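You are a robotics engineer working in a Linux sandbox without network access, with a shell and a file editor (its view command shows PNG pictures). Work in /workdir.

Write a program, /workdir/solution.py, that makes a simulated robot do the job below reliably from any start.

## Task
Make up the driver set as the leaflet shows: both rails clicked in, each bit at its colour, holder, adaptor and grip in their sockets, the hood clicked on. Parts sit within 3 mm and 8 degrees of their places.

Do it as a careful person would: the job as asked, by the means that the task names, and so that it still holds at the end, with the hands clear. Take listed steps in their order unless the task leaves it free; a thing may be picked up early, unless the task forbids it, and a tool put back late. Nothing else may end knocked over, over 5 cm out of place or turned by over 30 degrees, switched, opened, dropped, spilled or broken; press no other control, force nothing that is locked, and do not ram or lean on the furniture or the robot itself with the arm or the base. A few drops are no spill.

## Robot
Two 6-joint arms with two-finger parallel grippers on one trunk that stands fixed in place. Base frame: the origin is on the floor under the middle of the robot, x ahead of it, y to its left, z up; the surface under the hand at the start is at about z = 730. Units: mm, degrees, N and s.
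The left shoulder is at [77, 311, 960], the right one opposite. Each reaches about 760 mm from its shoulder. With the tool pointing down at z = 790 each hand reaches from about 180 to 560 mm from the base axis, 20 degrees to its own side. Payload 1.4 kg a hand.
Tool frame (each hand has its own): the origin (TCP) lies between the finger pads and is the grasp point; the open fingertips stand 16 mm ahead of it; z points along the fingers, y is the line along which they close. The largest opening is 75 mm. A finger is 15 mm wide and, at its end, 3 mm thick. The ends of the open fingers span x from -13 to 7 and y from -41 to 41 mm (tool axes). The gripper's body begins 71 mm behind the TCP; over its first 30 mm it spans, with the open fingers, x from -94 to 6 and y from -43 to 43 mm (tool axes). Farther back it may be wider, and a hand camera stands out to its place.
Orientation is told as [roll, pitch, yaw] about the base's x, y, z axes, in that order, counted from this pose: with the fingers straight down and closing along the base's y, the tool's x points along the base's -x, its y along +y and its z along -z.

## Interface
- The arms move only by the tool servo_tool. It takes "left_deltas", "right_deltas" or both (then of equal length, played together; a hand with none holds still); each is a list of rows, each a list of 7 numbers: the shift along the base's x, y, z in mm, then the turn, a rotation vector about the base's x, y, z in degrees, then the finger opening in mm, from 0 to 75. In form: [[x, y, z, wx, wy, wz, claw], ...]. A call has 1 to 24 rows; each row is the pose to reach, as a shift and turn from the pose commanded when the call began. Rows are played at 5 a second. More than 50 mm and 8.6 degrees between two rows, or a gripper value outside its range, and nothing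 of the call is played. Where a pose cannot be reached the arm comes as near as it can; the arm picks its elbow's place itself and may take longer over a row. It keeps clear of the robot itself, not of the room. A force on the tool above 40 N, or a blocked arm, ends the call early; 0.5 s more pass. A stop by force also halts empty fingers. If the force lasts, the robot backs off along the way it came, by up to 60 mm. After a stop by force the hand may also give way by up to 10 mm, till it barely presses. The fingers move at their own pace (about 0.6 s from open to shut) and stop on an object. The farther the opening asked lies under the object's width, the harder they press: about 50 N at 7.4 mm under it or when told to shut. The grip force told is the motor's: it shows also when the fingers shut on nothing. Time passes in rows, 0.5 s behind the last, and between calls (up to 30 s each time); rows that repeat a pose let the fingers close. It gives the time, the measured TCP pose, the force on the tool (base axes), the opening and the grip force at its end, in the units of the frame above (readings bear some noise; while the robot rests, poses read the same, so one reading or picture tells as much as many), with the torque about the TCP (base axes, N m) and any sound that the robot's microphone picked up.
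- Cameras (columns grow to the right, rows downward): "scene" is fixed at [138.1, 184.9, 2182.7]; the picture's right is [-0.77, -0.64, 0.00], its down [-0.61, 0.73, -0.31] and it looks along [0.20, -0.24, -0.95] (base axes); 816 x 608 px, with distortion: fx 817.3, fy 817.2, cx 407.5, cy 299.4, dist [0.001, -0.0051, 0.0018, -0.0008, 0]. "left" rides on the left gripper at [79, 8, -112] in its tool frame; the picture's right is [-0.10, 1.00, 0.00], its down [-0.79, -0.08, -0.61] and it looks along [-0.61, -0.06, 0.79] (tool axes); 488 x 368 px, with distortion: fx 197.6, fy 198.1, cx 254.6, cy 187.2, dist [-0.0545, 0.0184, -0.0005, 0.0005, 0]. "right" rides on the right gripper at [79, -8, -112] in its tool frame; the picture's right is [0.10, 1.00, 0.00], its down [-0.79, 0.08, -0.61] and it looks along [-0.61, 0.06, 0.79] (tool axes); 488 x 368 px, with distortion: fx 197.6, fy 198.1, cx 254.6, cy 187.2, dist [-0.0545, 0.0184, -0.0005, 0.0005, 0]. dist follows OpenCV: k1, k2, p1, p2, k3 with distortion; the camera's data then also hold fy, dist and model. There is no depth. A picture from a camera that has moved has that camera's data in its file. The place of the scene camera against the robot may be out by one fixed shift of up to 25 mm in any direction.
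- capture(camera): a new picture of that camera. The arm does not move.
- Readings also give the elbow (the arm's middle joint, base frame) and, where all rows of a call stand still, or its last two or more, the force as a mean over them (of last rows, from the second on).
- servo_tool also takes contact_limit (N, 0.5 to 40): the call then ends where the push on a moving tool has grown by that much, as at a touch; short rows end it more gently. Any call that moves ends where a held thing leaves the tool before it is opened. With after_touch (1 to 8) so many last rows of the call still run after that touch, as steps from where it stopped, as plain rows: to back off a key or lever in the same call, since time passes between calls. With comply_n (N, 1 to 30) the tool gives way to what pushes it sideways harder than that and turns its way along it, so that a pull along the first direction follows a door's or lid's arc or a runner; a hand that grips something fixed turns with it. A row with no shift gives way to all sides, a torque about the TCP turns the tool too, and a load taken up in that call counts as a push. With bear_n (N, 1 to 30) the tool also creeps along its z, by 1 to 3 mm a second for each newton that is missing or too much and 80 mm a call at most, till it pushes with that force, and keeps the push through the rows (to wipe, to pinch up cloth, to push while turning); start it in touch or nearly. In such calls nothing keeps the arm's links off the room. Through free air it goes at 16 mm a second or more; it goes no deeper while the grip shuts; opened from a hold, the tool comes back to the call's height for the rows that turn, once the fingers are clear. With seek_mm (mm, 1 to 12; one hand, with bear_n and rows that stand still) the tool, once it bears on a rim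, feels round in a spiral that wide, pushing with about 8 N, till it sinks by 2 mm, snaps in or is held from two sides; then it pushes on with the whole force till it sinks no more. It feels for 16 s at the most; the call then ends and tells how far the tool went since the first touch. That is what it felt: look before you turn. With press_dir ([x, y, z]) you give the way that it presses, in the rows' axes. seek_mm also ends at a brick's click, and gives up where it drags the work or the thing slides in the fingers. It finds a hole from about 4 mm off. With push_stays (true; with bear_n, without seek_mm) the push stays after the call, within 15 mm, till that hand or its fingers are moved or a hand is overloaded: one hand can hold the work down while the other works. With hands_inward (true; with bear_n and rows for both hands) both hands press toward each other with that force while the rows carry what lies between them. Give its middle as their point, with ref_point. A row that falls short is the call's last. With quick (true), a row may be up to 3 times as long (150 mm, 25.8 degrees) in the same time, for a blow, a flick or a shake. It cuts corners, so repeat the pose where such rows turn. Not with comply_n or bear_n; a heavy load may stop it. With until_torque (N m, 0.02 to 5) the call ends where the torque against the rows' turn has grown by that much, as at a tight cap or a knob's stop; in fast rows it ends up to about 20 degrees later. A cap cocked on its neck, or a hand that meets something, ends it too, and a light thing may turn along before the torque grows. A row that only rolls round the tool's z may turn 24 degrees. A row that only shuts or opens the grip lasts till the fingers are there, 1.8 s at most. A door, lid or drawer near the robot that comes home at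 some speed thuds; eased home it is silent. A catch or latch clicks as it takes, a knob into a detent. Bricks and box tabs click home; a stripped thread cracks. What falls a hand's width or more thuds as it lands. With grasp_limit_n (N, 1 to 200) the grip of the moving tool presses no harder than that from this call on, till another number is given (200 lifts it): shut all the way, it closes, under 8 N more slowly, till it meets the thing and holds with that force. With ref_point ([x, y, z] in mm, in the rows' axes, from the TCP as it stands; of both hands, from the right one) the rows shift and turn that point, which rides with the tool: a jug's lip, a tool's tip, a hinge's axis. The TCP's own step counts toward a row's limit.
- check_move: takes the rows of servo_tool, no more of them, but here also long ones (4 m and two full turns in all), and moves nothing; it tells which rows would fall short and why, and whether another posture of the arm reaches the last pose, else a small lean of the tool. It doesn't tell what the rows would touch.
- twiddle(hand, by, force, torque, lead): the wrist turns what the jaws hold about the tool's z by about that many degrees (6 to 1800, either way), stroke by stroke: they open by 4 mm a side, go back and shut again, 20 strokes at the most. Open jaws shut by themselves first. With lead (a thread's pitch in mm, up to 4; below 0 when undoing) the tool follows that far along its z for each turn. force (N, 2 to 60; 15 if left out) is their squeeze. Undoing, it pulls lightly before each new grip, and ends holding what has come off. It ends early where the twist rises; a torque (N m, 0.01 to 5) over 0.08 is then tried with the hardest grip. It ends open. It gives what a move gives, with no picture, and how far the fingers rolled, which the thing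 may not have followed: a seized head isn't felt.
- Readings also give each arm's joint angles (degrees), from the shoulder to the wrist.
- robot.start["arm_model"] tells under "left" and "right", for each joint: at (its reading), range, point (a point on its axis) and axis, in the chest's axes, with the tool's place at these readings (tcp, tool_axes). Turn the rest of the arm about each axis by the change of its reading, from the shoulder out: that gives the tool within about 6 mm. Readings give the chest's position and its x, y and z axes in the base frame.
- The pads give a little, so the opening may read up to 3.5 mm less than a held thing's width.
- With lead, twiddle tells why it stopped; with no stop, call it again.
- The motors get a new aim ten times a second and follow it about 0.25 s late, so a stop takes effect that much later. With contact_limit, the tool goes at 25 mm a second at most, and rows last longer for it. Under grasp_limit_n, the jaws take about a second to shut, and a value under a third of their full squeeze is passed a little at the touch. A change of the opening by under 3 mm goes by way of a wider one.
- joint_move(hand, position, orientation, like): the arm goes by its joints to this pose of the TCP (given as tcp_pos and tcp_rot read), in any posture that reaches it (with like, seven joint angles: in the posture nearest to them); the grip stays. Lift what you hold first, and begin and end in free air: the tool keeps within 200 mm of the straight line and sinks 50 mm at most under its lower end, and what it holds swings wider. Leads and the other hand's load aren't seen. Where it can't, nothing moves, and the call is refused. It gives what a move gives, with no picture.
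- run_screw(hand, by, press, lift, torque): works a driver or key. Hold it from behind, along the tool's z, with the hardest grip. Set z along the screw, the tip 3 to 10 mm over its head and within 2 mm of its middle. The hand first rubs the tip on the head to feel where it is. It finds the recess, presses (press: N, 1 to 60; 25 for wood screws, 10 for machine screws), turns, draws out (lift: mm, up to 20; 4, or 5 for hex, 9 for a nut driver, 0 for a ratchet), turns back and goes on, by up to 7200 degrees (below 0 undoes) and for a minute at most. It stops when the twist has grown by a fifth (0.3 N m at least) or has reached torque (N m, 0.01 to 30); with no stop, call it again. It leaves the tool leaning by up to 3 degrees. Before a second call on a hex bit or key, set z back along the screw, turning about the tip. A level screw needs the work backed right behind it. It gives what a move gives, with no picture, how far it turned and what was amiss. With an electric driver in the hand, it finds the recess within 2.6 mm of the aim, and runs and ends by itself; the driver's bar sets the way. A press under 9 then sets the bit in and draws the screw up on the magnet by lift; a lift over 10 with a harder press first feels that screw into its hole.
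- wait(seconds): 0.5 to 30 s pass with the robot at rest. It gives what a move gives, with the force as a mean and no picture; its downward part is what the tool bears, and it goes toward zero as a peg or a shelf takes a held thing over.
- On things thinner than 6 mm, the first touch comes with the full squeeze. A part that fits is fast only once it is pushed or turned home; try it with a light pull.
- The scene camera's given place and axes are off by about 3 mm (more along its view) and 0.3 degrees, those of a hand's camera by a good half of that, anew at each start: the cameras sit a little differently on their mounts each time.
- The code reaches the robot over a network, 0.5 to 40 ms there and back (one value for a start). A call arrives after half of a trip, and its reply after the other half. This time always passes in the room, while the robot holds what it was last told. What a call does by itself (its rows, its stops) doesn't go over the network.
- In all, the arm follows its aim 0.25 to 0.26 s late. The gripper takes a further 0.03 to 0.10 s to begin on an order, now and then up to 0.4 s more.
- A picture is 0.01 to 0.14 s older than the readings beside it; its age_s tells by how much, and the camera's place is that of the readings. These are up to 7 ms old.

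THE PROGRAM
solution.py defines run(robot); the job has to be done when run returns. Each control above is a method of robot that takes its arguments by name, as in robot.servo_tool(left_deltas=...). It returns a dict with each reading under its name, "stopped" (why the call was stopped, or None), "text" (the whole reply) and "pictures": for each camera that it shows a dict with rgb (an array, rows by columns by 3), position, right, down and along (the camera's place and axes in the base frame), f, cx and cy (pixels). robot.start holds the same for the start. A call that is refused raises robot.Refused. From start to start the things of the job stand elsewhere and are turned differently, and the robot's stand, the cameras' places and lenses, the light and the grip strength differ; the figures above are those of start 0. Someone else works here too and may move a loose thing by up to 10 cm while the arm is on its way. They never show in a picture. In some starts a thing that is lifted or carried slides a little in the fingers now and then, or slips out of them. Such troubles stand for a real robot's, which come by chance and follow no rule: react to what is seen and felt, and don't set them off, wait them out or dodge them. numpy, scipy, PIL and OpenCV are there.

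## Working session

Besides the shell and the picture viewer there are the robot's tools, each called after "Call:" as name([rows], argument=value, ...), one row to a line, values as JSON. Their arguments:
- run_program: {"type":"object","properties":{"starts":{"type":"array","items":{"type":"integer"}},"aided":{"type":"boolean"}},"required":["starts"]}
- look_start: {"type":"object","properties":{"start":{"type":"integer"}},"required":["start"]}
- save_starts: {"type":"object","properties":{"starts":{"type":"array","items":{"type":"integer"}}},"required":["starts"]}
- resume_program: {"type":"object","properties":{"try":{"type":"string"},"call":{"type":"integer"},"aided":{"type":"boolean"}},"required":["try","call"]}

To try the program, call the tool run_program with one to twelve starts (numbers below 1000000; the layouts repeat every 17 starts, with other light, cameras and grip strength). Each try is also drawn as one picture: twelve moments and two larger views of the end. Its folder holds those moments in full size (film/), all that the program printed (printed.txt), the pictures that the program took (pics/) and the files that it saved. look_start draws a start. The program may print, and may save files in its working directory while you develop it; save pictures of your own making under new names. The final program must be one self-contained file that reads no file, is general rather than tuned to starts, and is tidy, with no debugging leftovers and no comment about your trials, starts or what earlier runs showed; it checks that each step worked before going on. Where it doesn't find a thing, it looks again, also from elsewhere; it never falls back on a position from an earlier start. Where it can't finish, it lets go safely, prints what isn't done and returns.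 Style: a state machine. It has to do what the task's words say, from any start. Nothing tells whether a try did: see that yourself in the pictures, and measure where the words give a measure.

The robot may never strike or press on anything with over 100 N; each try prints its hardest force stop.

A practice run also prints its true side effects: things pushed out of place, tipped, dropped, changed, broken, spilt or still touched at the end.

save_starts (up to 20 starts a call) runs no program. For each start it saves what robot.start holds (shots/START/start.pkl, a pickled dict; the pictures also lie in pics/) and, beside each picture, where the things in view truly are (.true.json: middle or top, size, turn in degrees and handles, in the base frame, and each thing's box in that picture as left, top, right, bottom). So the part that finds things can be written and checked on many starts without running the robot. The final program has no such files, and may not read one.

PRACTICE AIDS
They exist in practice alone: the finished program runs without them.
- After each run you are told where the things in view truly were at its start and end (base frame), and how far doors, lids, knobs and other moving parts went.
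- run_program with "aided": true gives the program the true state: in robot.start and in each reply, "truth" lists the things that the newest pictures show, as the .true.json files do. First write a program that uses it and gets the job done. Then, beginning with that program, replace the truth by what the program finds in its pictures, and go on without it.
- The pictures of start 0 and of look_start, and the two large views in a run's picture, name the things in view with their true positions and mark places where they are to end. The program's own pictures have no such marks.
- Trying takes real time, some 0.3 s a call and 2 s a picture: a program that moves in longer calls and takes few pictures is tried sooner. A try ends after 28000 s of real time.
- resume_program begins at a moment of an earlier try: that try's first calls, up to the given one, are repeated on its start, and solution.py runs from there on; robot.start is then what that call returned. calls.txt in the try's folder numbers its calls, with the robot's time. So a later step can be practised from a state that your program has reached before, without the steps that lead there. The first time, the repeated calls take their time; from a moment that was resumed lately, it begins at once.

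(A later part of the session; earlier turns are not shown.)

```bash
cd /workdir; cat src/90_job.py
```

```text
# ---------------------------------------------------------------------------------------------
# The job, as a state machine: each state is the method of its name, which returns the next state.
# ---------------------------------------------------------------------------------------------

class State(enum.Enum):
    LOCATE = "find the board"
    CHOOSE = "take up the next part"
    SURVEY = "look over the bench"
    FIND = "search for a part"
    EXAMINE = "tell which way up a rail lies"
    APPROACH = "go over the part"
    DRAW_IN = "draw a far part nearer"
    GRASP = "take the part"
    CARRY = "bring it over its place"
    LINE_UP = "set its foot in the rim"
    SLIP_IN = "let a round part into its hole"
    SQUARE_UP = "turn a six-sided foot square"
    CLICK_IN = "press a rail or the hood home"
    BACK_OFF = "lift a part that did not go in"
    SET_DOWN = "put it down to take it anew"
    LET_GO = "open the jaws and check"
    RECOVER = "get clear after a setback"
    INSPECT = "check all seats"
    FINISH = "park the hands"
    DONE = "return"


# Points on the board to look at: at first, where that shows least, and in a search of the whole table.
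SURVEY = [(10, 230), (140, 80), (140, -100), (-20, -140), (110, -290), (-60, -320)]
OUTSKIRTS = [(200, 0), (30, -380)]
TOUR = [(x, y) for x in (-140, 30, 200) for y in range(-420, 421, 140)]

# Where a part that misses its place is aimed in turn: along the pads and across them.
PROBES = [(0.3, 0), (1.6, 0), (-1.1, 0), (0.3, 0), (0.3, 1.2), (0.3, -1.2), (3, 0), (-2.6, 0)]

GRASP_WEIGHTS = np.diag([0.7, 0.7, 0.7, 0.25, 0.25, 0.15])      # how much each kind of error matters
PAD_GIVE = 1.45                             # by how much less than its width the jaws read a slim round part
HOVER = 3.0                                 # over a rim, while lining up
PRESENT, SEATED = 0.9, 2.8                  # how plainly a part has to show in its seat, and how near to it
MOST_TRIES, MOST_STATES = 24, 900           # for one part and for the job, before giving up
GRACE = 20                                  # states for putting a part down and getting clear after that


class Job:
    def __init__(self, robot):
        self.robot, self.bench = robot, Bench()
        self.hands = Hands(robot, self.bench)
        self.parts, self.hood = self.bench.parts, self.bench.parts[-1]
        self.part = self.arm = self.grasp_row = self.stroke = self.way = None
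        self.final = self.inspected = self.in_seat = False
        self.probe = self.states = 0
        self.sights = collections.deque()   # what is still to be looked at: point, height, roll

    def run(self):
        state, grace = State.LOCATE, GRACE
        while state is not State.DONE and grace > 0:
            self.states += 1
            grace -= self.giving_up
            log(state.name, self.part and self.part.name, self.arm and self.arm.side)  #D
            try:
                state = getattr(self, state.name.lower())()
            except ValueError: import traceback; log("SETBACK CRASH", traceback.format_exc()); state = State.RECOVER  #D
            except Setback as trouble: log("SETBACK", trouble); state = State.RECOVER  #D
            except self.robot.Refused as trouble: log("SETBACK refused", trouble); state = State.RECOVER  #D
            except (Setback, self.robot.Refused, ValueError):       # the last: a fit that had nothing to go by
                state = State.RECOVER
            if halt(): break  #D
        undone = [part.name for part in self.parts if not part.seated]
        print("Not in place: " + ", ".join(undone) if undone else "The set is made up.")

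    @property
    def giving_up(self):
        return self.states > MOST_STATES or any(part.tries > MOST_TRIES and not part.seated for part in self.parts)

    def planner(self):
        return Planner(self.bench, self.hands.arms, self.part)

    def locate(self):
        """Finds the board from afar, by whichever camera shows it."""
        for camera in ("scene", "left", "right") * 2:
            if self.bench.locate(View(self.robot.capture(camera=camera)["pictures"][camera])):
                self.sights.extend((self.bench.on_board(x, y), 105, 0) for x, y in SURVEY)
                return State.CHOOSE
        return State.DONE

    def choose(self):
        """Takes up the next part in the leaflet's order, once it is known where everything is."""
        self.parts[:] = [part for part in self.parts if part.seated or part.tries <= MOST_TRIES - 2 or not VAR.get('drops') or log("SKIP", part.name)]  #D
        waiting = [part for part in self.parts if not part.seated]
        if not waiting or self.giving_up:
            return State.FINISH
        if self.sights:
            return State.SURVEY
        lost = [part for part in waiting if not part.found and not part.searches]
        self.part = self.bench.sought = (lost + waiting)[0]
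        if not self.part.found:
            return State.FIND
        if isinstance(self.part, Rail) and self.part.unread:
            return State.EXAMINE
        return State.INSPECT if self.part is self.hood and not self.inspected else State.APPROACH

    def survey(self):
        """Looks at the next stretch of the bench from near by."""
        self.hands.look_at(*self.sights.popleft())
        if self.part is not None and self.part.found:
            self.sights.clear()
            self.part.searches = 0
        return State.CHOOSE

    def find(self):
        """Plans a search for the part: where it was last, around there, and then all over the table."""
        part, bench, last = self.part, self.bench, self.part.last_place
        if last is None:
            first = part.holes[::3] if part.racked else OUTSKIRTS[::1 if isinstance(part, Rail) else -1]
            points = [bench.on_board(x, y) for x, y in first + SURVEY]
        else:
            points = [np.r_[last[:2], bench.top] + turn(EZ * 90 * k) @ (55, 55, 0) * (k > 0) for k in range(5)]
        points += sorted((bench.on_board(x, y) for x, y in TOUR), key=lambda point: length(point - points[0]))
        height, roll = ((100, 15), (95, -65), (125, -20), (95, 65))[part.finds % 4]
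        self.sights.extend((point, height, roll) for point in points)
        part.tries += 1 + 4 * (part.searches > 0)
        part.searches, part.finds = part.searches + 1, part.finds + 1
        return State.SURVEY

    def examine(self):
        """Looks at a rail whose holes have not shown from several sides, to tell which way up it lies."""
        rail = self.part
        for roll in (0, 65, -65):
            if rail.found and rail.unread:
                self.hands.look_at(rail.centre, 90, roll, 60)
        return State.APPROACH if rail.found else State.CHOOSE

    def approach(self):
        """Brings a hand over the part and makes sure that it is still there and can be taken as planned."""
        part = self.part
        part.tries += 1
        planner = self.planner()
        self.stroke = planner.stroke()
        if self.stroke is not None:
            return State.DRAW_IN
        choice = planner.pick()
        if choice is None:
            part.found = False
            return State.CHOOSE
        self.arm, self.grasp_row = choice
        tool, width, _, self.final, _ = self.grasp_row
        planned = part.frame
        log("  pick", self.arm.side, describe(part.frame @ tool), self.final, self.arm.solve(part.frame @ tool)[1])  #D
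        self.hands.travel(self.arm, opened(planned @ tool, PICK_GAP), width + 2 * PICK_GAP)
        self.bench.look(self.arm)
        if not part.found or length(step_between(planned, part.frame)) > 14:
            return State.CHOOSE
        lifted = shifted(part.frame, EZ)[None]
        free = np.isfinite(self.planner().costs(self.arm, lifted, Grasps([self.grasp_row]), PICK_GAP)).all()
        return State.GRASP if free else State.CHOOSE

    def draw_in(self):
        """Draws a part that lies far off nearer, with the shut fingers hooked behind it."""
        self.arm, tool, shift = self.stroke
        arm, part, planned = self.arm, self.part, self.part.frame
        log("  stroke", arm.side, describe(part.frame @ tool), shift, arm.solve(part.frame @ tool)[1])  #D

        def goal():
            return shifted(part.frame @ tool, (HOOK + 4) * EZ)

        self.hands.travel(arm, goal(), 0)
        self.bench.look(arm)
        if part.found and length(step_between(planned, part.frame)) < 14:
            part.strokes += 1
            self.hands.descend(arm, goal())
            self.hands.align(arm, goal, np.zeros(3), GRASP_WEIGHTS, 0.7, 2)
            end = shifted(part.frame @ tool, shift - EZ * length(shift) / 12)      # a hand that draws back rises
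            arm.move([part.frame @ tool, end], CREEPING)
            log("  drawn", step_between(end, arm.true))  #D
            part.rivals = [(frame, False, 0) for frame in (shifted(part.frame, shift), part.frame)]
            part.frame = part.rivals[0][0]
            self.hands.rise(arm)
            self.bench.look(arm)
        return State.CHOOSE

    def grasp(self):
        """Shuts the jaws on the part and lifts it."""
        arm, part, (tool, width, *_) = self.arm, self.part, self.grasp_row
        part.misses.append((arm.side, tool))

        def goal(back=0.0):
            ready = opened(part.frame @ tool, PICK_GAP)
            return shifted(ready, back * upward(ready))

        points = hand_at(goal()[None], [arm.claw])[0]
        on_floor = (points[:, 2] - self.bench.ground.under(points)).min() < 1.5
        stand_off = RUN_IN * abs(goal()[2, 1]) * on_floor       # sloping jaws come to the floor short of the part
        self.hands.descend(arm, goal(stand_off))
        if self.hands.align(arm, lambda: goal(stand_off), np.zeros(3), GRASP_WEIGHTS, 0.5, 3) > 3:
            raise Setback("the hand did not get to the part")
        closing = step_between(goal(), part.frame @ tool)
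        if on_floor:
            self.hands.feel_floor(arm, goal()[:3, 3] - 0.6 * closing[:3] * (1, 1, 0))
        if length(closing) > 2:
            arm.press(arm.true[:3, 3], closing, FLOOR_PUSH * on_floor, width)
        arm.set_claw(0)
        if on_floor:
            off, along = arm.true[:3, 3] - (part.frame @ tool)[:3, 3], unit(np.cross(arm.true[:3, 1], EZ))
            part.frame = shifted(part.frame, off - along * (along @ off))
        self.check_kind()
        held = inverse(arm.true) @ part.frame
        by_edges = arm.opening > part.width + 0.6
        part.frame = part.anchor = shifted(held, -EY * carry(held, part.middle)) if by_edges else part.squared(held)
        part.set_held(True)
        part.askew, arm.load, self.probe = False, part, 0
        log("  shut", arm.opening, part.frame[:3, 3])  #D
        self.check_load()
        self.hands.rise(arm)
        self.check_load()
        self.bench.look(arm)
        log("  lifted", arm.opening)  #D
        part.misses.pop()
        return State.CARRY

    def check_kind(self):
        """Tells from the width between the jaws whether they have the part, and which way round."""
        arm, part = self.arm, self.part
        if isinstance(part, Rail):
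            if arm.opening > part.width:
                raise Setback("the jaws hold the rail by its edges")
            part.turn_right(lambda frame: abs(part.breadth(inverse(arm.true) @ frame) - arm.opening - 1) < 1)
        elif part.lead_in and 0.5 < abs(arm.opening + PAD_GIVE - part.width) < 4 and len(part.refuted) < 4:
            self.bench.refute(part, arm.opening + PAD_GIVE)
            raise Setback("the jaws have something of another width")

    def check_load(self):
        arm, part = self.arm, self.arm.load
        if arm.opening < part.breadth(part.frame) - 6:
            part.lost_at, part.frame, arm.load = arm.true[:3, 3], None, None
            part.found = part.keyed = False
            part.set_held(False)
            raise Setback("the jaws are empty")

    def carry(self):
        """Takes the part over its seat, or over a place where it can be taken anew."""
        arm, part = self.arm, self.part
        self.way = self.planner().delivery(arm, self.final and not self.giving_up)
        if self.way is None:
            raise Setback("there is no room for the part")
        planned = part.frame
        log("  way", self.way.cost, "seat" if self.way.rest is None else carry(inverse(self.bench.board.frame), self.way.rest[:3, 3]), describe(self.way.release @ inverse(planned)), arm.solve(self.way.release @ inverse(planned))[1])  #D
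        self.hands.travel(arm, self.way.release @ inverse(planned))
        self.check_load()
        placed = self.bench.look(arm)
        if length(step_between(planned, part.frame)) > 3.5:
            return State.CARRY
        if self.way.rest is not None:
            return State.SET_DOWN
        if not placed:
            raise Setback("the picture does not show the case")
        self.hands.descend(arm, self.over_rim(HOVER + 1))
        return State.LINE_UP

    def seat(self):
        """Where the held part is aimed: at its seat, or a little beside it once it has missed."""
        along, across = np.multiply(PROBES[self.probe], max(1, self.part.span / 110))
        heading = turn(EZ * azimuth(self.arm.true[:, 1]))
        return shifted(self.bench.nearest_seat(self.part, self.way.release), heading @ (across, along, 0))

    def to_go(self):
        """The step from where the held part is to its seat."""
        return step_between(self.arm.true @ self.part.frame, self.seat())

    def slant(self):
        """The way up from the seat along the arc on which the shoulder lowers the part, for each mm of height."""
        swing = self.arm.swing(self.seat()[:3, 3])
        return swing / swing[2]

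    def over_rim(self, height=HOVER):
        return shifted(self.seat(), EZ * self.part.entry + self.slant() * height) @ inverse(self.part.frame)

    def line_up(self):
        """Brings the part's foot just over the rim of its place and dips it in."""
        arm, part = self.arm, self.part
        weights = np.diag(part.weights)
        weights[:2, 2] = -part.weights[:2] * self.slant()[:2]
        if self.hands.align(arm, self.over_rim, part.frame[:3, 3], weights, 0.22, 3) > 2.5:
            raise Setback("the part did not get over its place")
        arm.heard = ""
        arm.dip(self.seat()[:3, 3], -self.to_go()[2] - part.entry + 2.5)
        log("  dip ->", -self.to_go())  #D
        return State.SLIP_IN if isinstance(part, Peg) else State.CLICK_IN

    def push(self, down, force, twist=0.0):
        """Pushes the held part down its seat's axis and tells how high over the seat it is then."""
        arm, part, step = self.arm, self.part, self.to_go().clip(-0.8, 0.8)
        step[2], step[5] = -down, step[5] if isinstance(part, Block) else twist
        arm.press((arm.true @ part.frame)[:3, 3], step, force)
        self.check_load()
        self.bench.look(arm, survey=False)
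        log("  push", down, force, twist, "->", -self.to_go(), arm.force, arm.heard)  #D
        return -self.to_go()[2]

    def slip_in(self):
        """Lets a round part into its hole; a six-sided foot that sticks at the start is twisted till it drops."""
        part = self.part
        height = self.push(5, 2)
        less, more, step = self.planner().room_to_twist(self.arm) if part.lead_in else (0, 0, 0)
        twists = [step] * more + [-step] * (more + min(less, 7 - more))
        square = not part.lead_in or (part.keyed and (part.tries == 1 or less + more < 3))
        mouth = part.entry + (0.7 if self.probe else -1)         # at first it has to be plainly in the hole
        while mouth > height > part.entry / 2:
            before, height = height, self.push(min(height, 6), 3)
            while height > max(before - 2.5, part.entry / 2):
                if not twists:
                    return State.BACK_OFF
                height, square = self.push(2, 3, twists.pop(0)), False
        if height > part.entry / 2:
            return State.BACK_OFF
        for force in (3, 6):
            if height > 1.5:
                height = self.push(height + 0.5, force)
        self.in_seat = True
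        return State.LET_GO if square else State.SQUARE_UP

    def square_up(self):
        """Brings a six-sided foot to the middle of its play: it is turned to the end of it, where it slips in
        a light grip, and about half as far back."""
        less, more, step = self.planner().room_to_twist(self.arm)
        ahead = min(less + more, 4)
        back = min(0.58 * ahead, self.part.slack / TWIST)
        self.arm.relax()
        self.arm.set_claw(0, SLIPPING_SQUEEZE)
        for twist in [-step] * (ahead - more) + [step] * ahead + [-step * back / 2] * 2:
            self.push(0, 0, twist)
        return State.LET_GO

    def click_in(self):
        """Presses a rail or the hood ever harder till it clicks, rocking it if it doesn't."""
        arm, part = self.arm, self.part
        height = self.push(-self.to_go()[2] + 0.5, 2)
        if height > 3.5 and "snap" not in arm.heard:
            height = self.push(2, 3)
        for force, along in ((6, 0), (10, 0), (15, 0), (21, 0), (27, 0), (20, 0.15), (20, -0.15), (30, 0)):
            if "snap" in arm.heard or height > 3.5:
                break
            arm.press(carry(arm.true @ part.frame, (along * part.size[0], 0, 0)), np.zeros(6), force)
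            log("  press", force, along, arm.force, arm.heard)  #D
        self.in_seat = "snap" in arm.heard
        return State.LET_GO if self.in_seat else State.BACK_OFF

    def back_off(self):
        """Lifts a part that did not go in, to try a little beside. When all of that fails it is taken anew."""
        arm = self.arm
        arm.relax()
        arm.move([shifted(arm.true, EZ * max(self.to_go()[2] + self.part.entry + HOVER + 1, 3))], CREEPING)
        self.check_load()
        self.probe = (self.probe + 1) % len(PROBES)
        if not self.probe:
            self.final = False
            raise Setback("the part does not go in")
        return State.LINE_UP if self.probe % 3 else State.CARRY

    def set_down(self):
        """Stands the part on open ground, from where it is taken anew."""
        arm, part = self.arm, self.part

        def goal():
            return shifted(self.way.release, 1.5 * EZ) @ inverse(part.frame)

        part.cramped.append(self.way.rest[:3, 3])
        self.hands.descend(arm, goal())
        self.hands.align(arm, goal, part.frame[:3, 3], np.diag([0.2, 0.2, 0.3, 0.6, 0.6, 0.1]), 0.4, 2)
        part.cramped.pop()
        low = carry(arm.true @ part.frame, part.shape.cloud)[:, 2].min() - self.bench.ground.under(self.way.rest[:3, 3])
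        arm.press(arm.true[:3, 3], (0, 0, -low - 0.5, 0, 0, 0), 1)
        return State.LET_GO

    def let_go(self):
        """Opens the jaws, draws the hand back and looks whether the part has stayed."""
        arm, part = self.arm, self.part
        arm.relax()
        if not self.in_seat:                # pads that spring back from a full squeeze can flick a part over
            arm.set_claw(0, LIGHT_SQUEEZE)
        frame, claw = arm.true @ part.frame, part.breadth(part.frame) + 2 * LEAVE_GAP
        part.seated = part.found = self.in_seat
        part.frame = frame if part.seated else pose(np.r_[frame[:2, 3], self.way.rest[2, 3]], self.way.rest[:3, :3])
        part.set_held(False)
        part.misses, part.rivals, arm.load, self.in_seat = [], [(part.frame, False, 0)], None, False
        if isinstance(part, Rail):
            part.clues = [(frame[:3, 2], 0.5)]
        arm.set_claw(claw)
        if abs(arm.true[2, 1]) > 0.7:       # the lower finger slides out level from under a part that tips
            arm.move([shifted(arm.true, 14 * unit(upward(arm.true) * (1, 1, 0)))], CREEPING)
        self.hands.rise(arm)
        if self.bench.look(arm) and part.seated and isinstance(part, Peg):
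            for told in self.bench.check_seats(arm, [part]).values():
                if told[0] < PRESENT or length(told[1:]) > SEATED:
                    return State.INSPECT
        return State.CHOOSE

    def recover(self):
        """Gets the hands back into free air after a setback, and finds out whether the part is still held."""
        if self.part is not None and not self.sights:
            self.part.tries += 1
        for arm in self.hands.arms:
            if arm.adrift:
                arm.reset_aim(shifted(arm.true, 3 * EZ))
            if arm.load is not None:
                arm.set_claw(0)
                self.check_load()
            elif not arm.parked and self.part is not None:
                arm.set_claw(max(arm.claw, self.part.width + 2 * LEAVE_GAP))
            self.hands.rise(arm)
        if self.arm is None or self.arm.load is None:
            return State.INSPECT if isinstance(self.part, Peg) and self.part.frame is None else State.CHOOSE
        self.final = self.final and self.part.tries % 4 != 0
        self.bench.look(self.arm)
        return State.CARRY

    def inspect(self):
        """Looks the set over from three places. What is missing or stands proud has to be done again; a part that
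        has slipped may have fallen into its seat."""
        pegs = [part for part in self.parts if isinstance(part, Peg)]
        verdicts = collections.defaultdict(list)
        for y in (60, 0, -60):
            arm = self.hands.look_at(self.bench.on_board(0, y), 95)
            expected = [peg for peg in pegs if peg.seated or (peg is self.part and not peg.found)]
            for part, told in self.bench.check_seats(arm, expected).items() if arm else []:
                verdicts[part].append(told)
        for part, told in verdicts.items():
            shows, *off = np.mean(sorted(told, key=lambda values: values[0])[-2:], axis=0)      # the two plainest
            if shows > PRESENT:
                part.frame, part.found = shifted(self.bench.seat_of(part), off), True
            elif part.seated:
                part.found = False
            part.seated = shows > PRESENT and length(off) < SEATED
        self.inspected = all(part.seated for part in pegs)
        return State.CHOOSE

    def finish(self):
        """Leaves both hands empty and clear of the bench."""
        for arm in self.hands.arms:
            self.hands.park(arm)
        return State.DONE


def run(robot):
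    robot = wrap(robot)  #D
    Job(robot).run()
    finish()  #D
def describe(T): return "l%d t%d" % (np.degrees(np.arctan2(-T[2, 0], -T[2, 2])), np.degrees(np.arcsin(T[2, 1])))  #D
```

View /workdir/v/a.png

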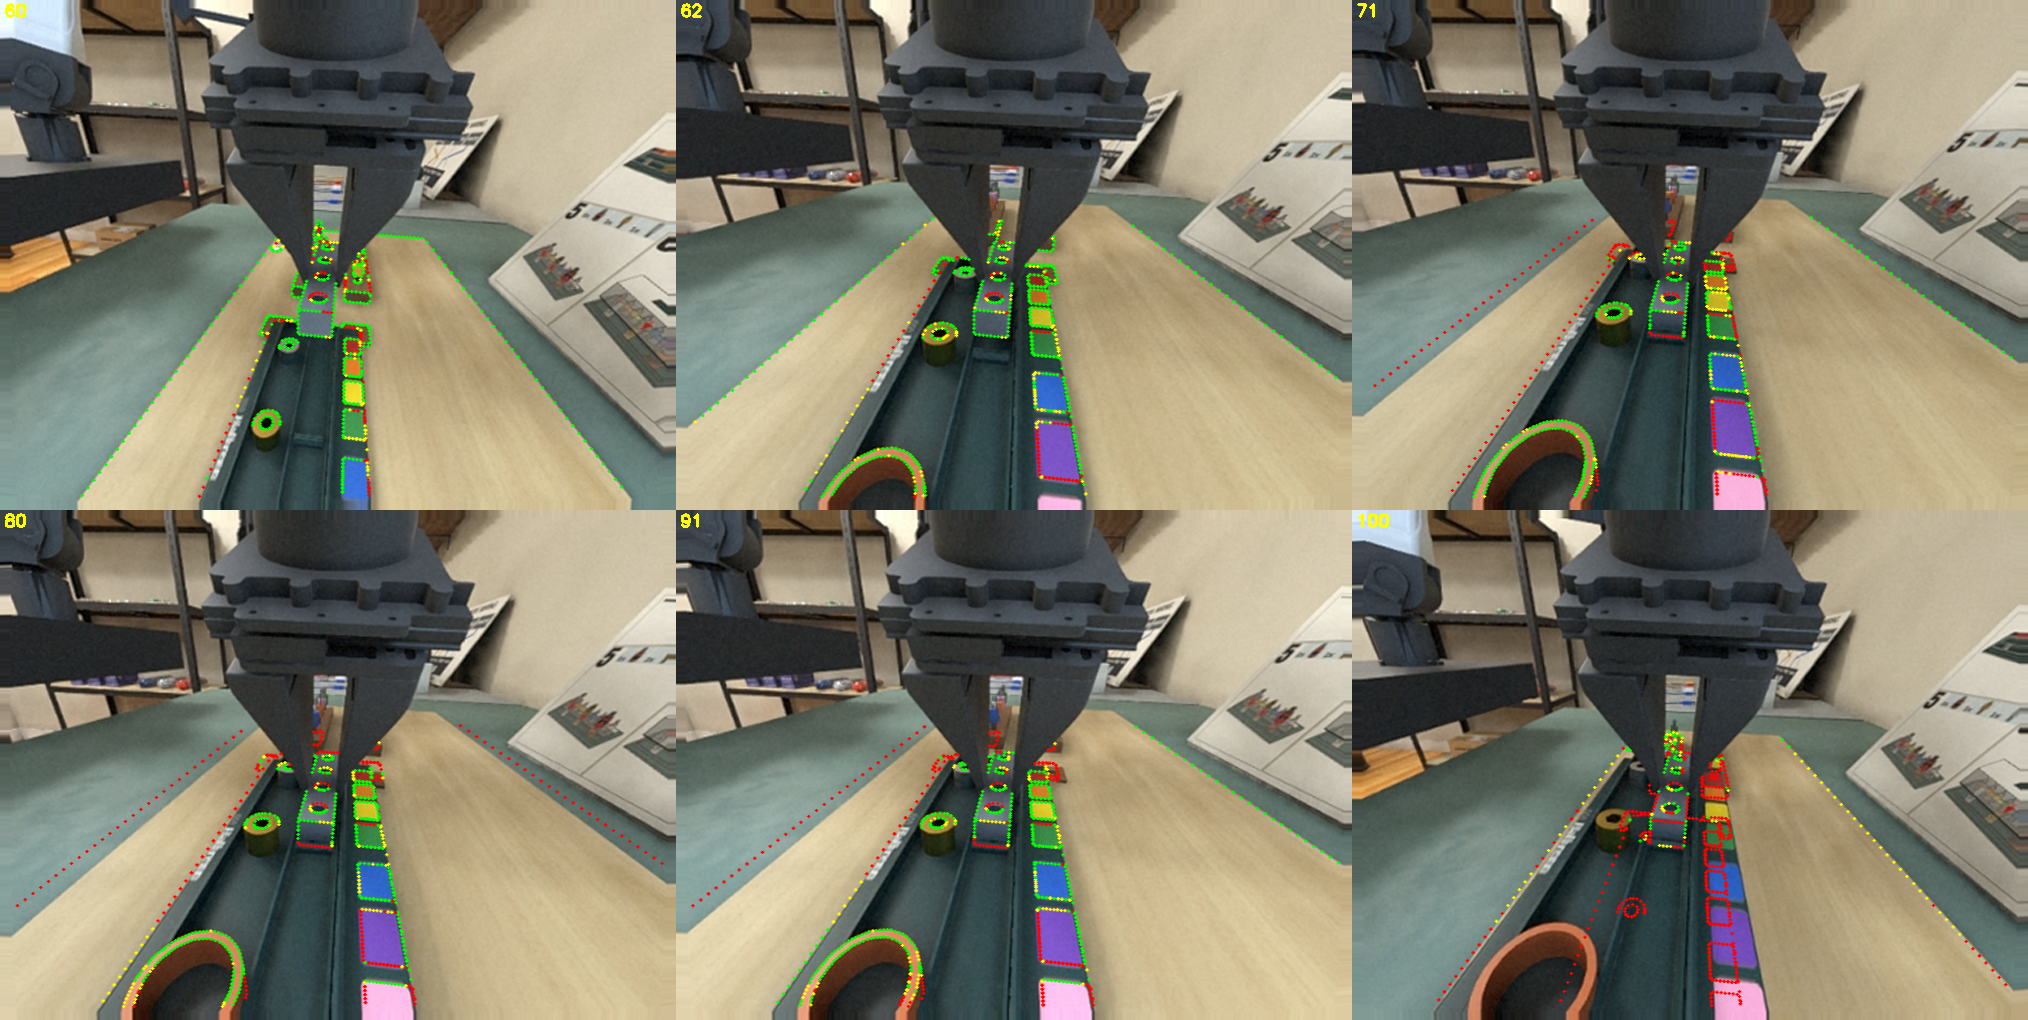

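```bash
cd /workdir; cat src/50_arm.py; cat src/60_bench.py
```

```text
# ---------------------------------------------------------------------------------------------
# One arm. "tool" is the pose that the motors tell, "true" the pose that the pictures have shown.
# ---------------------------------------------------------------------------------------------

LAG = np.array([0.27, 1.42, 0.72, 0.68, 0.72, 0.68])        # how far friction holds each joint back
DROOP = np.array([0.0, 0.2, 0.05, 0.0, 0.0, 0.0])           # where in that band gravity leaves it
TRAIL = np.array([0.0, 0.0, 0.0, 0.5, 0.5, 0.5])            # by how many rows the wrist is later than the arm
STICTION = np.array([0.5, 0.6, 0.35, 0.2, 0.1, 0.1])        # what a tap needs beyond the lag to move a joint
TAP_GAIN = np.array([2.0, 1.5, 2.0, 2.5, 3.3, 3.3])         # and beyond that for each degree of the step
JERK = np.array([0.11, 0.15, 0.2, 0.08, 0.05, 0.05])        # how uncertain that step is
SPRING = np.array([70.0, 70.0, 70.0, 10.0, 10.0, 10.0])     # the joints' stiffness, N m per radian
WIDE_OPEN, FULL_SQUEEZE, SLIPPING_SQUEEZE, LIGHT_SQUEEZE = 75.0, 200, 1, 2
Pace = collections.namedtuple("Pace", "most gather shed")   # a row's length, and how fast that grows and shrinks
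CROSSING, RISING, SINKING, CREEPING = Pace(1, 0.4, 0.16), Pace(0.6, 0.045, 0.3), Pace(0.6, 0.2, 0.035), Pace(0.07, 0, 0)


class Setback(Exception):
    """A step did not go as planned."""


class Sag:
    """Learns from pictures how far the hand truly is from its readings, posture by posture."""

    STEADY = np.array([0.8, 1.0, 1.2, 2.0, 1.8, 1.8]) ** 2
    CHANGING = np.array([0.25, 0.5, 0.6, 0.9, 0.7, 0.5]) ** 2
    SLACK = np.array([0.15, 0.1, 0.1, 0.2, 0.1, 0.1]) ** 2
    SHIFT = np.diag([12.0, 12.0, 4.0, 0.0, 0.0, 0.0]) ** 2
    FRAME = np.diag([3.0, 3.0, 3.0, 0.3, 0.3, 0.3]) ** 2
    SPAN = np.array([45.0, 35.0, 45.0, 45.0, 40.0, 70.0])

    def __init__(self, chain):
        self.chain = chain
        self.travel = 0.0
        self.looks = []
        self.shift = np.zeros(3)            # the part of the error that no posture changes

    def site(self, angles, travel):
        return angles[None], self.chain.rates(angles)[None], np.array([travel])

    def likeness(self, these, those):
        (qa, ja, ta), (qb, jb, tb) = these, those
        near = np.exp(-0.5 * np.sum(((qa[:, None] - qb) / self.SPAN) ** 2, axis=2))[..., None]
        recent = np.exp(-np.abs(ta[:, None] - tb) / 4.0)[..., None]
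        joints = self.STEADY + near * self.CHANGING + recent * self.SLACK
        blocks = np.einsum("aij,abj,bkj->aibk", ja, joints, jb)
        blocks += (0.5 + 0.5 * near[:, None]) * self.FRAME[None, :, None, :] + self.SHIFT[None, :, None, :]
        return blocks.reshape(6 * len(qa), 6 * len(qb))

    def learn(self, angles, error, spread):
        if len(self.looks) >= 45:
            older = self.sites[0][:-3] / self.SPAN
            gaps = np.linalg.norm(older[:, None] - older, axis=2) + 99 * np.tri(len(older))
            del self.looks[gaps.min(1).argmin()]
        self.looks.append((self.site(angles, self.travel), error, spread))
        sites, errors, spreads = zip(*self.looks)
        self.sites = [np.concatenate(column) for column in zip(*sites)]
        self.inverse = np.linalg.inv(self.likeness(self.sites, self.sites) + block_diag(*spreads))
        self.weights = self.inverse @ np.concatenate(errors)
        self.shift = ((self.SHIFT + 0.75 * self.FRAME) @ self.weights.reshape(-1, 6).sum(0))[:3]

    def expect(self, angles, travel=0.0):
        """The likely error at these angles, reached after that much more travel, and its covariance."""
        here = self.site(angles, self.travel + travel)
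        own = self.likeness(here, here)
        if not self.looks:
            return np.zeros(6), own
        shared = self.likeness(here, self.sites)
        return shared @ self.weights, own - shared @ self.inverse @ shared.T


class Arm:
    def __init__(self, robot, side):
        self.robot, self.side = robot, side
        self.chain = Chain(robot.start, side)
        self.sag = Sag(self.chain)
        self.angles, self.heard = self.chain.zero, ""
        self.take(robot.start)
        self.command, self.claw = self.angles, min(self.opening, WIDE_OPEN)
        self.bias, self.stickier = np.zeros(6), np.zeros((3, 6))
        self.mount = inverse(self.tool) @ camera_pose(robot.start["pictures"][side])
        self.mount_match, self.adrift, self.parked, self.load = 0.0, False, False, None

    def take(self, reply):
        rot = Rotation.from_euler("xyz", reply[self.side + "_tcp_rot"], degrees=True).as_matrix()
        self.note(pose(reply[self.side + "_tcp_pos"], rot @ TOOL_DOWN),
                  np.array(reply[self.side + "_joint angles"])[JOINTS])
        self.opening = reply[self.side + "_opening"]
        self.heard += str(reply.get("heard", ""))
        self.force = np.array(reply[self.side + "_contact_force"])  #D

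    def note(self, tool, rough):
        """Sharpens the rounded joint angles with the tool's pose."""
        rates = self.chain.rates(rough)
        angles = rough + np.linalg.solve(rates.T @ rates + np.eye(6),
                                         rates.T @ step_between(self.chain.forward(rough), tool))
        self.sag.travel += np.abs(angles - self.angles).max()
        self.angles, self.tool = angles, self.chain.forward(angles)
        self.true = nudged(self.tool, self.sag.expect(angles)[0])

    def solve(self, frames):
        """Rough joint angles for true poses, and the room that they leave."""
        return self.chain.solve(shifted(frames, -self.sag.shift))

    def angles_for(self, frame):
        """The joint readings at which the hand truly has this pose. At the end of the wrist's range it turns away."""
        angles = self.solve(frame)[0]
        for _ in range(4):
            error = self.sag.expect(angles, np.abs(angles - self.angles).max())[0]
            free, bound = self.chain.forward(np.array([angles, angles.clip(self.chain.low + 1, self.chain.high - 1)]))
            frame = nudged(frame, step_between(free, bound) * (0, 0, 0, 1, 1, 1))
            angles = self.chain.solve(nudged(frame, -error))[0]
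        return angles

    def send(self, commands, claws=None, **options):
        """Plays joint commands, with more rows put between any two that lie too far apart."""
        claws = np.broadcast_to(self.claw if claws is None else claws, len(commands)).clip(0, WIDE_OPEN)
        rows = [(self.command, self.claw)]
        for command, claw in zip(np.clip(commands, self.chain.low + 0.3, self.chain.high - 0.3), claws):
            step = step_between(*self.chain.forward(np.array([rows[-1][0], command])))
            count = int(max(length(step[:3]) / 46, length(step[3:]) / 8.0)) + 1
            rows += [(between, float(claw)) for between in np.linspace(rows[-1][0], command, count + 1)[1:]]
        for first in range(1, len(rows), 24):
            some, aim = rows[first:first + 24], self.chain.forward(self.command)
            deltas = [step_between(aim, self.chain.forward(command)).tolist() + [claw] for command, claw in some]
            reply = self.robot.servo_tool(**{self.side + "_deltas": deltas}, **options)
            self.take(reply)
            self.command, self.claw = some[-1]
            if reply["stopped"]:
                self.command, self.bias, self.adrift = self.angles, np.zeros(6), True
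                raise Setback(reply["stopped"])

    def rows_along(self, path, pace):
        """Commands for a path of joint angles: paced, and set ahead of each joint by its friction."""
        path = np.array([self.angles] + list(path))
        frames = self.chain.forward(path)
        steps = np.array([step_between(a, b) for a, b in zip(frames, frames[1:])])
        cost = np.hypot(np.linalg.norm(steps[:, :3], axis=1) / 42, np.linalg.norm(steps[:, 3:], axis=1) / 7.5)
        along, marks = np.r_[0, np.cumsum(cost + 1e-6)], [0]
        while marks[-1] < along[-1]:
            count = np.arange(np.count_nonzero(marks) + 1)
            marks = np.cumsum(np.minimum(pace.most, 0.07 + np.minimum(pace.gather * count, pace.shed * count[::-1])))
        marks = marks * along[-1] / marks[-1]
        wanted = np.array([np.interp(marks, along, column) for column in path.T]).T
        lead, rows = np.clip(self.command - self.bias - self.angles + DROOP, -LAG, LAG), []
        for before, angles, after in zip(np.vstack([path[0], wanted]), wanted, np.vstack([wanted[1:], wanted[-1]])):
            lead = np.clip(lead + 8 * (angles - before), -LAG, LAG)
            rows.append(angles + lead - DROOP + TRAIL * (after - angles))
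        return rows

    def line(self, start, goal):
        """Joint angles along the straight line between two postures."""
        first, last = self.chain.forward(np.array([start, goal]))
        step = step_between(first, last)
        shares = np.linspace(0, 1, int(length(step[:3]) / 10 + length(step[3:]) / 3) + 2)
        return list(self.chain.solve([nudged(first, step * share) for share in shares])[0][1:])

    def move(self, frames, pace, claw=None):
        """Takes the hand along straight lines through these true poses."""
        path = [self.angles]
        for frame in frames:
            path += self.line(path[-1], self.angles_for(frame))
        rows = self.rows_along(path[1:], pace)
        self.bias, self.parked = np.zeros(6), False
        self.send(rows + [rows[-1], 0.3 * rows[-1] + 0.7 * (path[-1] - DROOP)], claw)
        if length(step_between(self.tool, self.chain.forward(path[-1]))[:3]) > 18:
            self.adrift = True
            raise Setback("the hand fell short")

    def tap(self, step):
        """Turns joints by small steps: a short jolt frees each, and for a longer step a pull follows it."""
        way, size, start = np.sign(step).astype(int), np.abs(step), self.angles
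        lag = LAG + self.stickier[way, range(6)]
        rest = np.where(way, start + step - DROOP, self.command)
        jolt = np.where(way, start - DROOP + way * (lag + STICTION + TAP_GAIN * np.minimum(size, 0.35)), rest)
        pull = rest + way * lag * (size > 0.45)
        self.send([jolt] + [pull, pull] * int(size.max() > 0.45) + [rest])
        short = np.clip(size - way * (self.angles - start), -0.3, 0.3)
        self.stickier[way, range(6)] = np.clip(lag - LAG + short, -0.6, 0.9)

    def trim(self, point, wish, weights, near):
        """Makes a small step (shift of a point on the tool, turn) by those joints that can make it most exactly.
        Tells how much of it is left."""
        rates, start = weights @ self.chain.rates(self.angles, point - self.sag.shift), self.angles
        for _ in range(8):
            left, best = weights @ wish - rates @ (self.angles - start), (np.inf, None)
            for chosen in itertools.product((0.0, 1.0), repeat=6):
                some = rates * chosen
                step = np.linalg.solve(some.T @ some + 0.02 * np.eye(6), some.T @ left)
                cost = np.sum((some @ step - left) ** 2) + np.sum((some * JERK) ** 2)
                best = min(best, (cost, step * (np.abs(step) > 0.03)), key=lambda pair: pair[0])
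            if left @ left - best[0] < near ** 2:
                break
            self.tap(best[1])
        log("  trimmed", weights @ wish - rates @ (self.angles - start))  #D
        return length(weights @ wish - rates @ (self.angles - start))

    def swing(self, point):
        """How a point of the tool moves for a degree of the shoulder alone."""
        return self.chain.rates(self.angles, point - self.sag.shift)[:3, 1]

    def dip(self, point, depth):
        """Lowers a point by the shoulder alone, so that it keeps to its arc however the joints stick."""
        rows = self.rows_along([self.angles - np.eye(6)[1] * depth / self.swing(point)[2]], CREEPING)
        self.send(rows + rows[-1:] * 2)

    def press(self, point, step, force, claw=None):
        """Moves a point of the tool by a step (shift, turn about it) while it pushes down with this force."""
        goal = nudged(pose(point), np.asarray(step, float)) @ pose(-point) @ self.true
        target = self.angles + self.solve(goal)[0] - self.solve(self.true)[0]
        rates = np.degrees(self.chain.rates(self.angles, point - self.sag.shift)[2]) / 1000
        bias = np.degrees(-force * rates / SPRING)
        rows = self.rows_along(self.line(self.angles, target), CREEPING)
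        rows += [rows[-1]] * 2
        shares = np.minimum(np.arange(1, len(rows) + 1) / (len(rows) - 1), 1)[:, None]
        rows, self.bias = rows + self.bias + shares * (bias - self.bias), bias
        self.send(rows, None if claw is None else np.interp(range(len(rows)), (0, len(rows) - 2), (self.claw, claw)))

    def relax(self):
        self.bias = np.zeros(6)
        self.send([self.angles])

    def set_claw(self, claw, squeeze=FULL_SQUEEZE):
        self.send([self.command], claw, grasp_limit_n=squeeze)

    def reset_aim(self, frame):
        """Goes to a pose in free air by a call that makes the commanded pose known again."""
        command = np.clip(self.angles_for(frame), self.chain.low + 2, self.chain.high - 2) - DROOP
        aim = self.chain.forward(command)
        rot = Rotation.from_matrix(aim[:3, :3] @ TOOL_DOWN).as_euler("xyz", degrees=True)
        self.take(self.robot.joint_move(hand=self.side, position=aim[:3, 3].tolist(), orientation=rot.tolist(),
                                        like=np.insert(command, 2, 0).tolist()))
        self.command, self.bias, self.adrift = command, np.zeros(6), False

    def picture(self):
        """A view from the hand's camera, at the pose that is expected and with the play that this has."""
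        reply = self.robot.capture(camera=self.side)
        picture = reply["pictures"][self.side]
        self.heard += str(reply.get("heard", ""))
        view = View(picture, self.true, self.mount)
        view.play = np.linalg.inv(2 * self.sag.expect(self.angles)[1] + np.diag([0.5, 0.5, 0.5, 0.2, 0.2, 0.2]) ** 2)
        return view

    def learn(self, view):
        """Takes in what the picture itself, without the expectation, tells of the hand's pose."""
        weight = np.linalg.inv(view.spread)
        spread = np.linalg.inv(weight - view.play + stiffness([30, 30, 30, 10, 10, 10]))
        error = step_between(self.tool, self.true) + spread @ weight @ step_between(self.true, view.frame)
        self.sag.learn(self.angles, error, spread + np.diag([0.05, 0.05, 0.05, 0.02, 0.02, 0.02]) ** 2)
        self.true = view.frame


# ---------------------------------------------------------------------------------------------
# The bench: what is known of the things on the table, kept up to date by looking.
# ---------------------------------------------------------------------------------------------

BOARD_TOP = 740.0
CASE_PLAY = np.array([0.15, 0.15, 0.01, 0.01, 0.01, 0.06])      # how far each may have moved since the last look
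SEAT_PLAY = np.array([0.3, 0.3, 0.1, 0.1, 0.1, 0.3])
ASKEW_PLAY = np.array([1.0, 1.0, 1.0, 2.0, 2.0, 2.0])
< truncated lines 262-282 >
...OARD_TOP)))
        places = lattice(range(380, 620, 6), range(-260, 200, 6), [BOARD_TOP])
        sweep(view, [outline], outline, level_poses(places, range(-4, 5, 2)), 3.0)
        outline.play = np.array([5, 5, 5, 0.1, 0.1, 1])
        search(view, [outline], outline)
        outline.play = np.array([15, 15, 15, 0.3, 0.3, 1])
        fit([view], [outline], (4.0, 2.0, 1.5))
        log("board", outline.frame[:3, 3], outline.match)  #D
        if outline.match < 0.3:
            return False
        level = level_poses([(*outline.frame[:2, 3], BOARD_TOP)], [azimuth(outline.frame[:, 0])])[0]
        view.frame = level @ inverse(outline.frame) @ view.frame
        self.board.frame = self.case.frame = level

        both = [Body(outline.shape, level, used=False), Body(self.leaflet.shape, level @ pose((230, 0, -BOARD_THICK)))]
        places = lattice(range(190, 300, 4), range(-150, 150, 4), [-BOARD_THICK])
        sweep(view, both, both[1], level @ level_poses(places, range(-10, 11, 2)), 2.0)
        both[1].play = np.array([5, 5, 0.1, 0.1, 3, 2])
        fit([view], both, (4.0, 2.0, 1.5))
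        self.leaflet.frame = both[1].frame
        self.ground = Relief(self.board, [self.board, self.case, self.leaflet])
        log("leaflet", step_between(level, self.leaflet.frame), both[1].match)  #D
        return True

    @property
    def top(self):
        return self.board.frame[2, 3]

    def on_board(self, x, y, z=0.0):
        return carry(self.board.frame, (x, y, z))

    def lying(self):
        """The parts whose places are known and that no hand holds."""
        return [part for part in self.parts if part.found and not part.on_hand]

    def relief(self, without=None):
        """All that a hand could run into. A part that went missing may still be where it was."""
        parts = [part for part in self.parts if part.frame is not None and not part.on_hand and part is not without]
        return Relief(self.board, [self.board, self.case, self.leaflet] + parts)

    def seat_of(self, part):
        """Where a part's foot belongs. A bit's seat goes with its rail."""
        seat = self.case.frame @ part.seat
        if part.rail is not None and part.rail.seated:
            seat = part.rail.frame @ inverse(self.nearest_seat(part.rail, part.rail.frame)) @ seat
        return seat

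    def nearest_seat(self, part, frame):
        """The part's seat, turned so that it is most like this pose."""
        seats = self.seat_of(part) @ part.seats()
        return seats[(seats[:, :3, 0] @ frame[:3, 0]).argmax()]

    def refute(self, part, width):
        """What was taken for this part has another width. If just one loose part is that wide, it is that one."""
        part.refuted.append(part.centre)
        part.found, part.rivals = False, []
        fitting = [other for other in self.parts if abs(other.width - width) <= 0.5 and not other.seated]
        if len(fitting) == 1:
            other = fitting[0]
            other.frame, other.found, other.keyed, other.lead = part.frame, True, part.keyed, part.lead
            other.rivals, part.frame, part.lost_at = [(part.frame, False, 0)], None, None

    def bodies(self, arm):
        """The bodies that this hand's camera can meet, each with its play, and the poses that some are tied to."""
        ties = {}
        for part in self.lying():
            part.used = not part.seated or isinstance(part, Block)
            holes = [hole for hole in part.in_holes(self.board) if length(hole[:3, 3] - part.frame[:3, 3]) < 4]
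            if holes and not part.askew:
                part.play, ties[part] = part.resting_play(holes[0], 0.3, 0), holes[0]
            elif not part.seated:
                part.play = ASKEW_PLAY if part.askew else part.resting_play(part.frame, 1.0, 2.0)
            elif part.used:
                part.play, ties[part] = SEAT_PLAY, self.nearest_seat(part, part.frame)
            else:
                part.play, part.frame = None, self.seat_of(part)
        held = [] if arm.load is None else [arm.load]
        for part in held:
            part.used, part.play, ties[part] = True, held_play(arm, 0.15, 0.08, 0.1), part.anchor
        opening = max([arm.opening] + [part.breadth(part.frame) for part in held])
        fingers = Body(finger_shape(opening), np.eye(4), on_hand=True, used=False)
        return [self.board, self.case, self.leaflet, fingers] + self.lying() + held, ties

    def calibrate(self, arm):
        """Finds out from the fingers, half shut and open, how the camera sits on the hand. A fit counts if it is
        the best so far."""
        frame, play = np.eye(4), np.array([1.8, 1.5, 1.8, 0.2, 0.2, 0.2])
        for claw in (20, WIDE_OPEN):
            arm.set_claw(claw)
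            view, fingers = arm.picture().fixed(), Body(finger_shape(arm.opening), frame, play, on_hand=True)
            bodies = [fingers, self.board.backdrop(), self.case.backdrop(), self.leaflet]
            search(view, bodies, fingers)
            fit([view], bodies, (4.0, 2.0, 1.5), {fingers: frame})
            frame, play = fingers.frame, np.linalg.inv(fingers.spread)
        if fingers.match > max(arm.mount_match, 0.5):
            arm.mount, arm.mount_match = inverse(frame) @ arm.mount, fingers.match
        log("calib", arm.side, step_between(np.eye(4), frame), fingers.match)  #D

    def look(self, arm, survey=True):
        """Takes a picture and learns from it where the hand is and, in a survey, what has changed."""
        view = self.view = arm.picture()
        bodies, ties = self.bodies(arm)
        placed = self.place(view, bodies, ties, (8.0,) * survey + (4.0, 2.0, 1.5))
        shot(arm, view, bodies, placed)  #D
        if placed:
            arm.learn(view)
        elif self.sought in self.lying() and not self.sought.seated:
            self.sought.play = self.sought.resting_play(self.sought.frame, 3.0, 3.0)
            fit([view.fixed()], [body.backdrop() for body in bodies if body is not self.sought] + [self.sought])
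        if arm.load is not None:
            if survey and arm.load.lead is not None:
                self.read_ends(view, bodies, arm.load)
            if survey or (not arm.bias.any() and (isinstance(arm.load, Peg) or arm.load.match < 0.33)):
                self.follow_slide(view, bodies, arm, 0.1 if survey else 0.2)
        if survey and placed:
            self.take_stock(view, arm)
            for part in self.lying():
                if isinstance(part, Rail) and not part.seated:
                    self.read_faces(view, self.bodies(arm)[0], part)
                elif part is self.sought and part.lead is not None and part.frame[2, 2] < 0.9:
                    self.read_ends(view, self.bodies(arm)[0], part)
        return placed

    def place(self, view, bodies, ties, reaches):
        """Fits the view, searching ever more widely, till the board and the case are seen where they should be."""
        before, play = {item: item.frame for item in [view] + bodies}, view.play
        unsure = np.trace(np.linalg.inv(play)[:3, :3]) > 12
        for attempt, wider in enumerate((1, 1, 2, 2, 3)):
            if attempt or unsure:
                view.play = play / wider ** 2
                search(view, bodies, view, (6.0, 4.0, 2.5, 1.5) if attempt else (4.0, 2.5, 1.5), attempt)
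            view.play = play
            fit([view], bodies, reaches, {**before, **ties})
            seen = self.board.seen + self.case.seen
            view.match = (self.board.seen * self.board.match + self.case.seen * self.case.match) / max(seen, 1e-6)
            view.attempt, view.seen = attempt, seen  #D
            if view.match > 0.46 and seen > 8:
                return True
            for item, frame in before.items():
                item.frame = frame
        return False

    @staticmethod
    def follow_slide(view, bodies, arm, margin):
        """Finds a held part anew if it has slid between the pads. Of each round of ways in which it can have slid
        the best one counts, if it fits better than the pose before by the margin."""
        part, up = arm.load, upward(arm.true) @ arm.true[:3, :3]
        others = [body.backdrop() for body in bodies if body is not part]
        for slides in part.slides:
            better = []
            for spreads, handicap in slides:
                trial = Body(part.shape, part.anchor, held_play(arm, *spreads), on_hand=True)
                if spreads[0] < 3:
                    fit([view.fixed()], others + [trial], (4.0,), {trial: part.anchor})
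                elif part.match < 0.7:
                    search(view, others + [trial], trial, (2.5, 1.5))
                fit([view.fixed()], others + [trial], (2.5, 1.5), {trial: part.anchor})
                rise = up @ (carry(trial.frame, part.middle) - carry(part.anchor, part.middle))
                if (rise < (2.5 if isinstance(part, Peg) else 6 + 4 * (trial.match > 0.6))
                        and carry(trial.frame, part.shape.cloud)[:, 2].min() < TIP - 2
                        and trial.match > max(part.match + margin + handicap, 0.45)
                        and trial.seen * trial.match > part.seen * part.match + 1.5):
                    better.append((trial.match - handicap, trial))
            if better:
                trial = max(better, key=lambda pair: pair[0])[1]
                log("slid", part.name, step_between(part.anchor, trial.frame), part.match, trial.match, part.seen, trial.seen)  #D
                part.frame = part.anchor = trial.frame
                part.seen, part.match = trial.seen, trial.match
            if part.match > 0.75:
                break

    def take_stock(self, view, arm):
        """Looks for the parts that are missing, and anew for those that do not fit where they were."""
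        near = [part for part in self.lying() if not part.seated and part.seen > 12
                and length(part.centre - view.camera[:3, 3]) < SIGHT - 30]
        doubted = [part for part in near if part.match < 0.3 / (1 + part.false_alarms)
                   or (isinstance(part, Block) and part.seen > 60 and (part.match < 0.6 or part is self.sought))]
        missing = doubted + [part for part in self.parts if not part.found]
        for part in doubted:
            log("doubt", part.name, part.seen, part.match)  #D
            part.found = False
        if not missing:
            return
        finder = Finder(view.fixed(), self.bodies(arm)[0], self.ground)
        for part, trial in finder.assign(missing, self.sought):
            moved = np.inf if part.frame is None else length(carry(trial.frame, part.middle) - part.centre)
            if part in doubted and moved > 10 and trial.match < part.match + 0.1:
                continue
            stayed = moved < 5 and trial.frame[2, 2] * part.frame[2, 2] > 0.9
            part.false_alarms = stayed * (part.false_alarms + (part not in doubted and part.searches > 0))
            if stayed and isinstance(part, Peg) and not (trial.askew or part.askew):
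                trial.frame = pose(trial.frame[:3, 3], part.frame[:3, :3])
            elif isinstance(part, Peg) and (moved > 5 or trial.frame[:3, 2] @ part.frame[:3, 2] < 0.9):
                part.lead = 0.0 if trial.frame[2, 2] < 0.9 else None
            if isinstance(part, Block):
                trial.frame = part.like_before(trial.frame)
            if moved > 30 and isinstance(part, Rail):
                part.clues = []
            part.keyed = (trial.in_hole or (stayed and part.keyed)) and not trial.askew
            part.frame, part.askew, part.rivals, part.found = trial.frame, trial.askew, trial.rivals, True
            part.match = trial.match
            log("found", part.name, carry(inverse(self.board.frame), part.centre), part.frame[2, :3], trial.colour, trial.match, trial.askew, part.keyed)  #D
        for part in doubted:
            if not part.found and (part.match > 0.3 or finder.likeness(finder.evidence(part), part.frame[None]) > 1.1):
                part.found = all(length(other.centre - part.centre) > 30 for other in self.lying()
                                 if other.name == part.name)

    @staticmethod
    def read_ends(view, bodies, peg):
        """Turns a peg that has fallen over end for end once it has fitted the pictures better that way round."""
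        trials = [Body(peg.shape, frame, np.array([1, 1, 1, 1, 1, 1.0]), peg.on_hand)
                  for frame in (peg.frame, peg.frame @ peg.reverse)]
        for trial in trials:
            fit([view.fixed()], [body.backdrop() for body in bodies if body is not peg] + [trial], (2.5, 1.5))
        if min(trial.seen for trial in trials) > 12:
            peg.lead += trials[0].match - trials[1].match
        log("ends", peg.name, peg.lead, trials[0].match, trials[1].match, trials[0].seen, trials[1].seen)  #D
        if peg.lead < 0:
            peg.lead, peg.frame, peg.match, peg.rivals = -peg.lead, peg.frame @ peg.reverse, trials[1].match, []
            peg.anchor = peg.frame

    @staticmethod
    def read_faces(view, bodies, rail):
        """Notes which of the rail's faces that are in plain sight have holes, and which have none."""
        others = [body for body in bodies if body is not rail]
        for frame in rail.doubles(rail.frame) if rail.match > 0.5 else []:
            rows = carry(inverse(view.camera) @ frame, rail.ROW + lattice(range(-8, 9, 2), (-2, 0, 2), [0])[:, None])
            pixels, row = view.pixels(rows), rows[len(rows) // 2]
            facing = -unit(row.mean(0)) @ view.camera[:3, :3].T @ frame[:3, 2]
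            if facing > 0.4 and length(row.mean(0)) < SIGHT + 50 and view.inside(pixels).all() and (
                    view.cast(others, view.pixels(row))[1] > row[:, 2] - 3).all():
                steps = np.diff(np.log(view.read(pixels).mean(2) + 10)) * (1, -1, 1, -1, 1, -1)
                contrast = np.abs(np.median(steps, axis=1)).max()
                rail.clues.append((frame[:3, 2], 3 if contrast > 0.35 else -1))
                if rail.votes([frame])[0] < 4: log("face", frame[:3, 2], facing, contrast)  #D
        rail.turn_right()

    def check_seats(self, arm, parts):
        """What the last view tells of each of these parts' seats that it shows: how plainly the part's colours and
        edges are there, and by what step it is off."""
        view, bodies, told = self.view.fixed(), self.bodies(arm)[0], {}
        gain = colour_gain(view, bodies)
        for part in parts:
            others = [body.backdrop() for body in bodies if body is not part]
            seat = self.seat_of(part)
            trial = Body(part.shape, seat, np.array([1, 1, 3, 2, 2, 2]))
            fit([view], others + [trial], (4.0, 2.0, 1.5))
            if trial.seen > 12:
                off = carry(trial.frame, part.middle) - carry(seat, part.middle)
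                told[part] = np.r_[presence(view, others, trial, gain) + trial.match, off]
                log("check", part.name, told[part], trial.seen, trial.match)  #D
        return told
```

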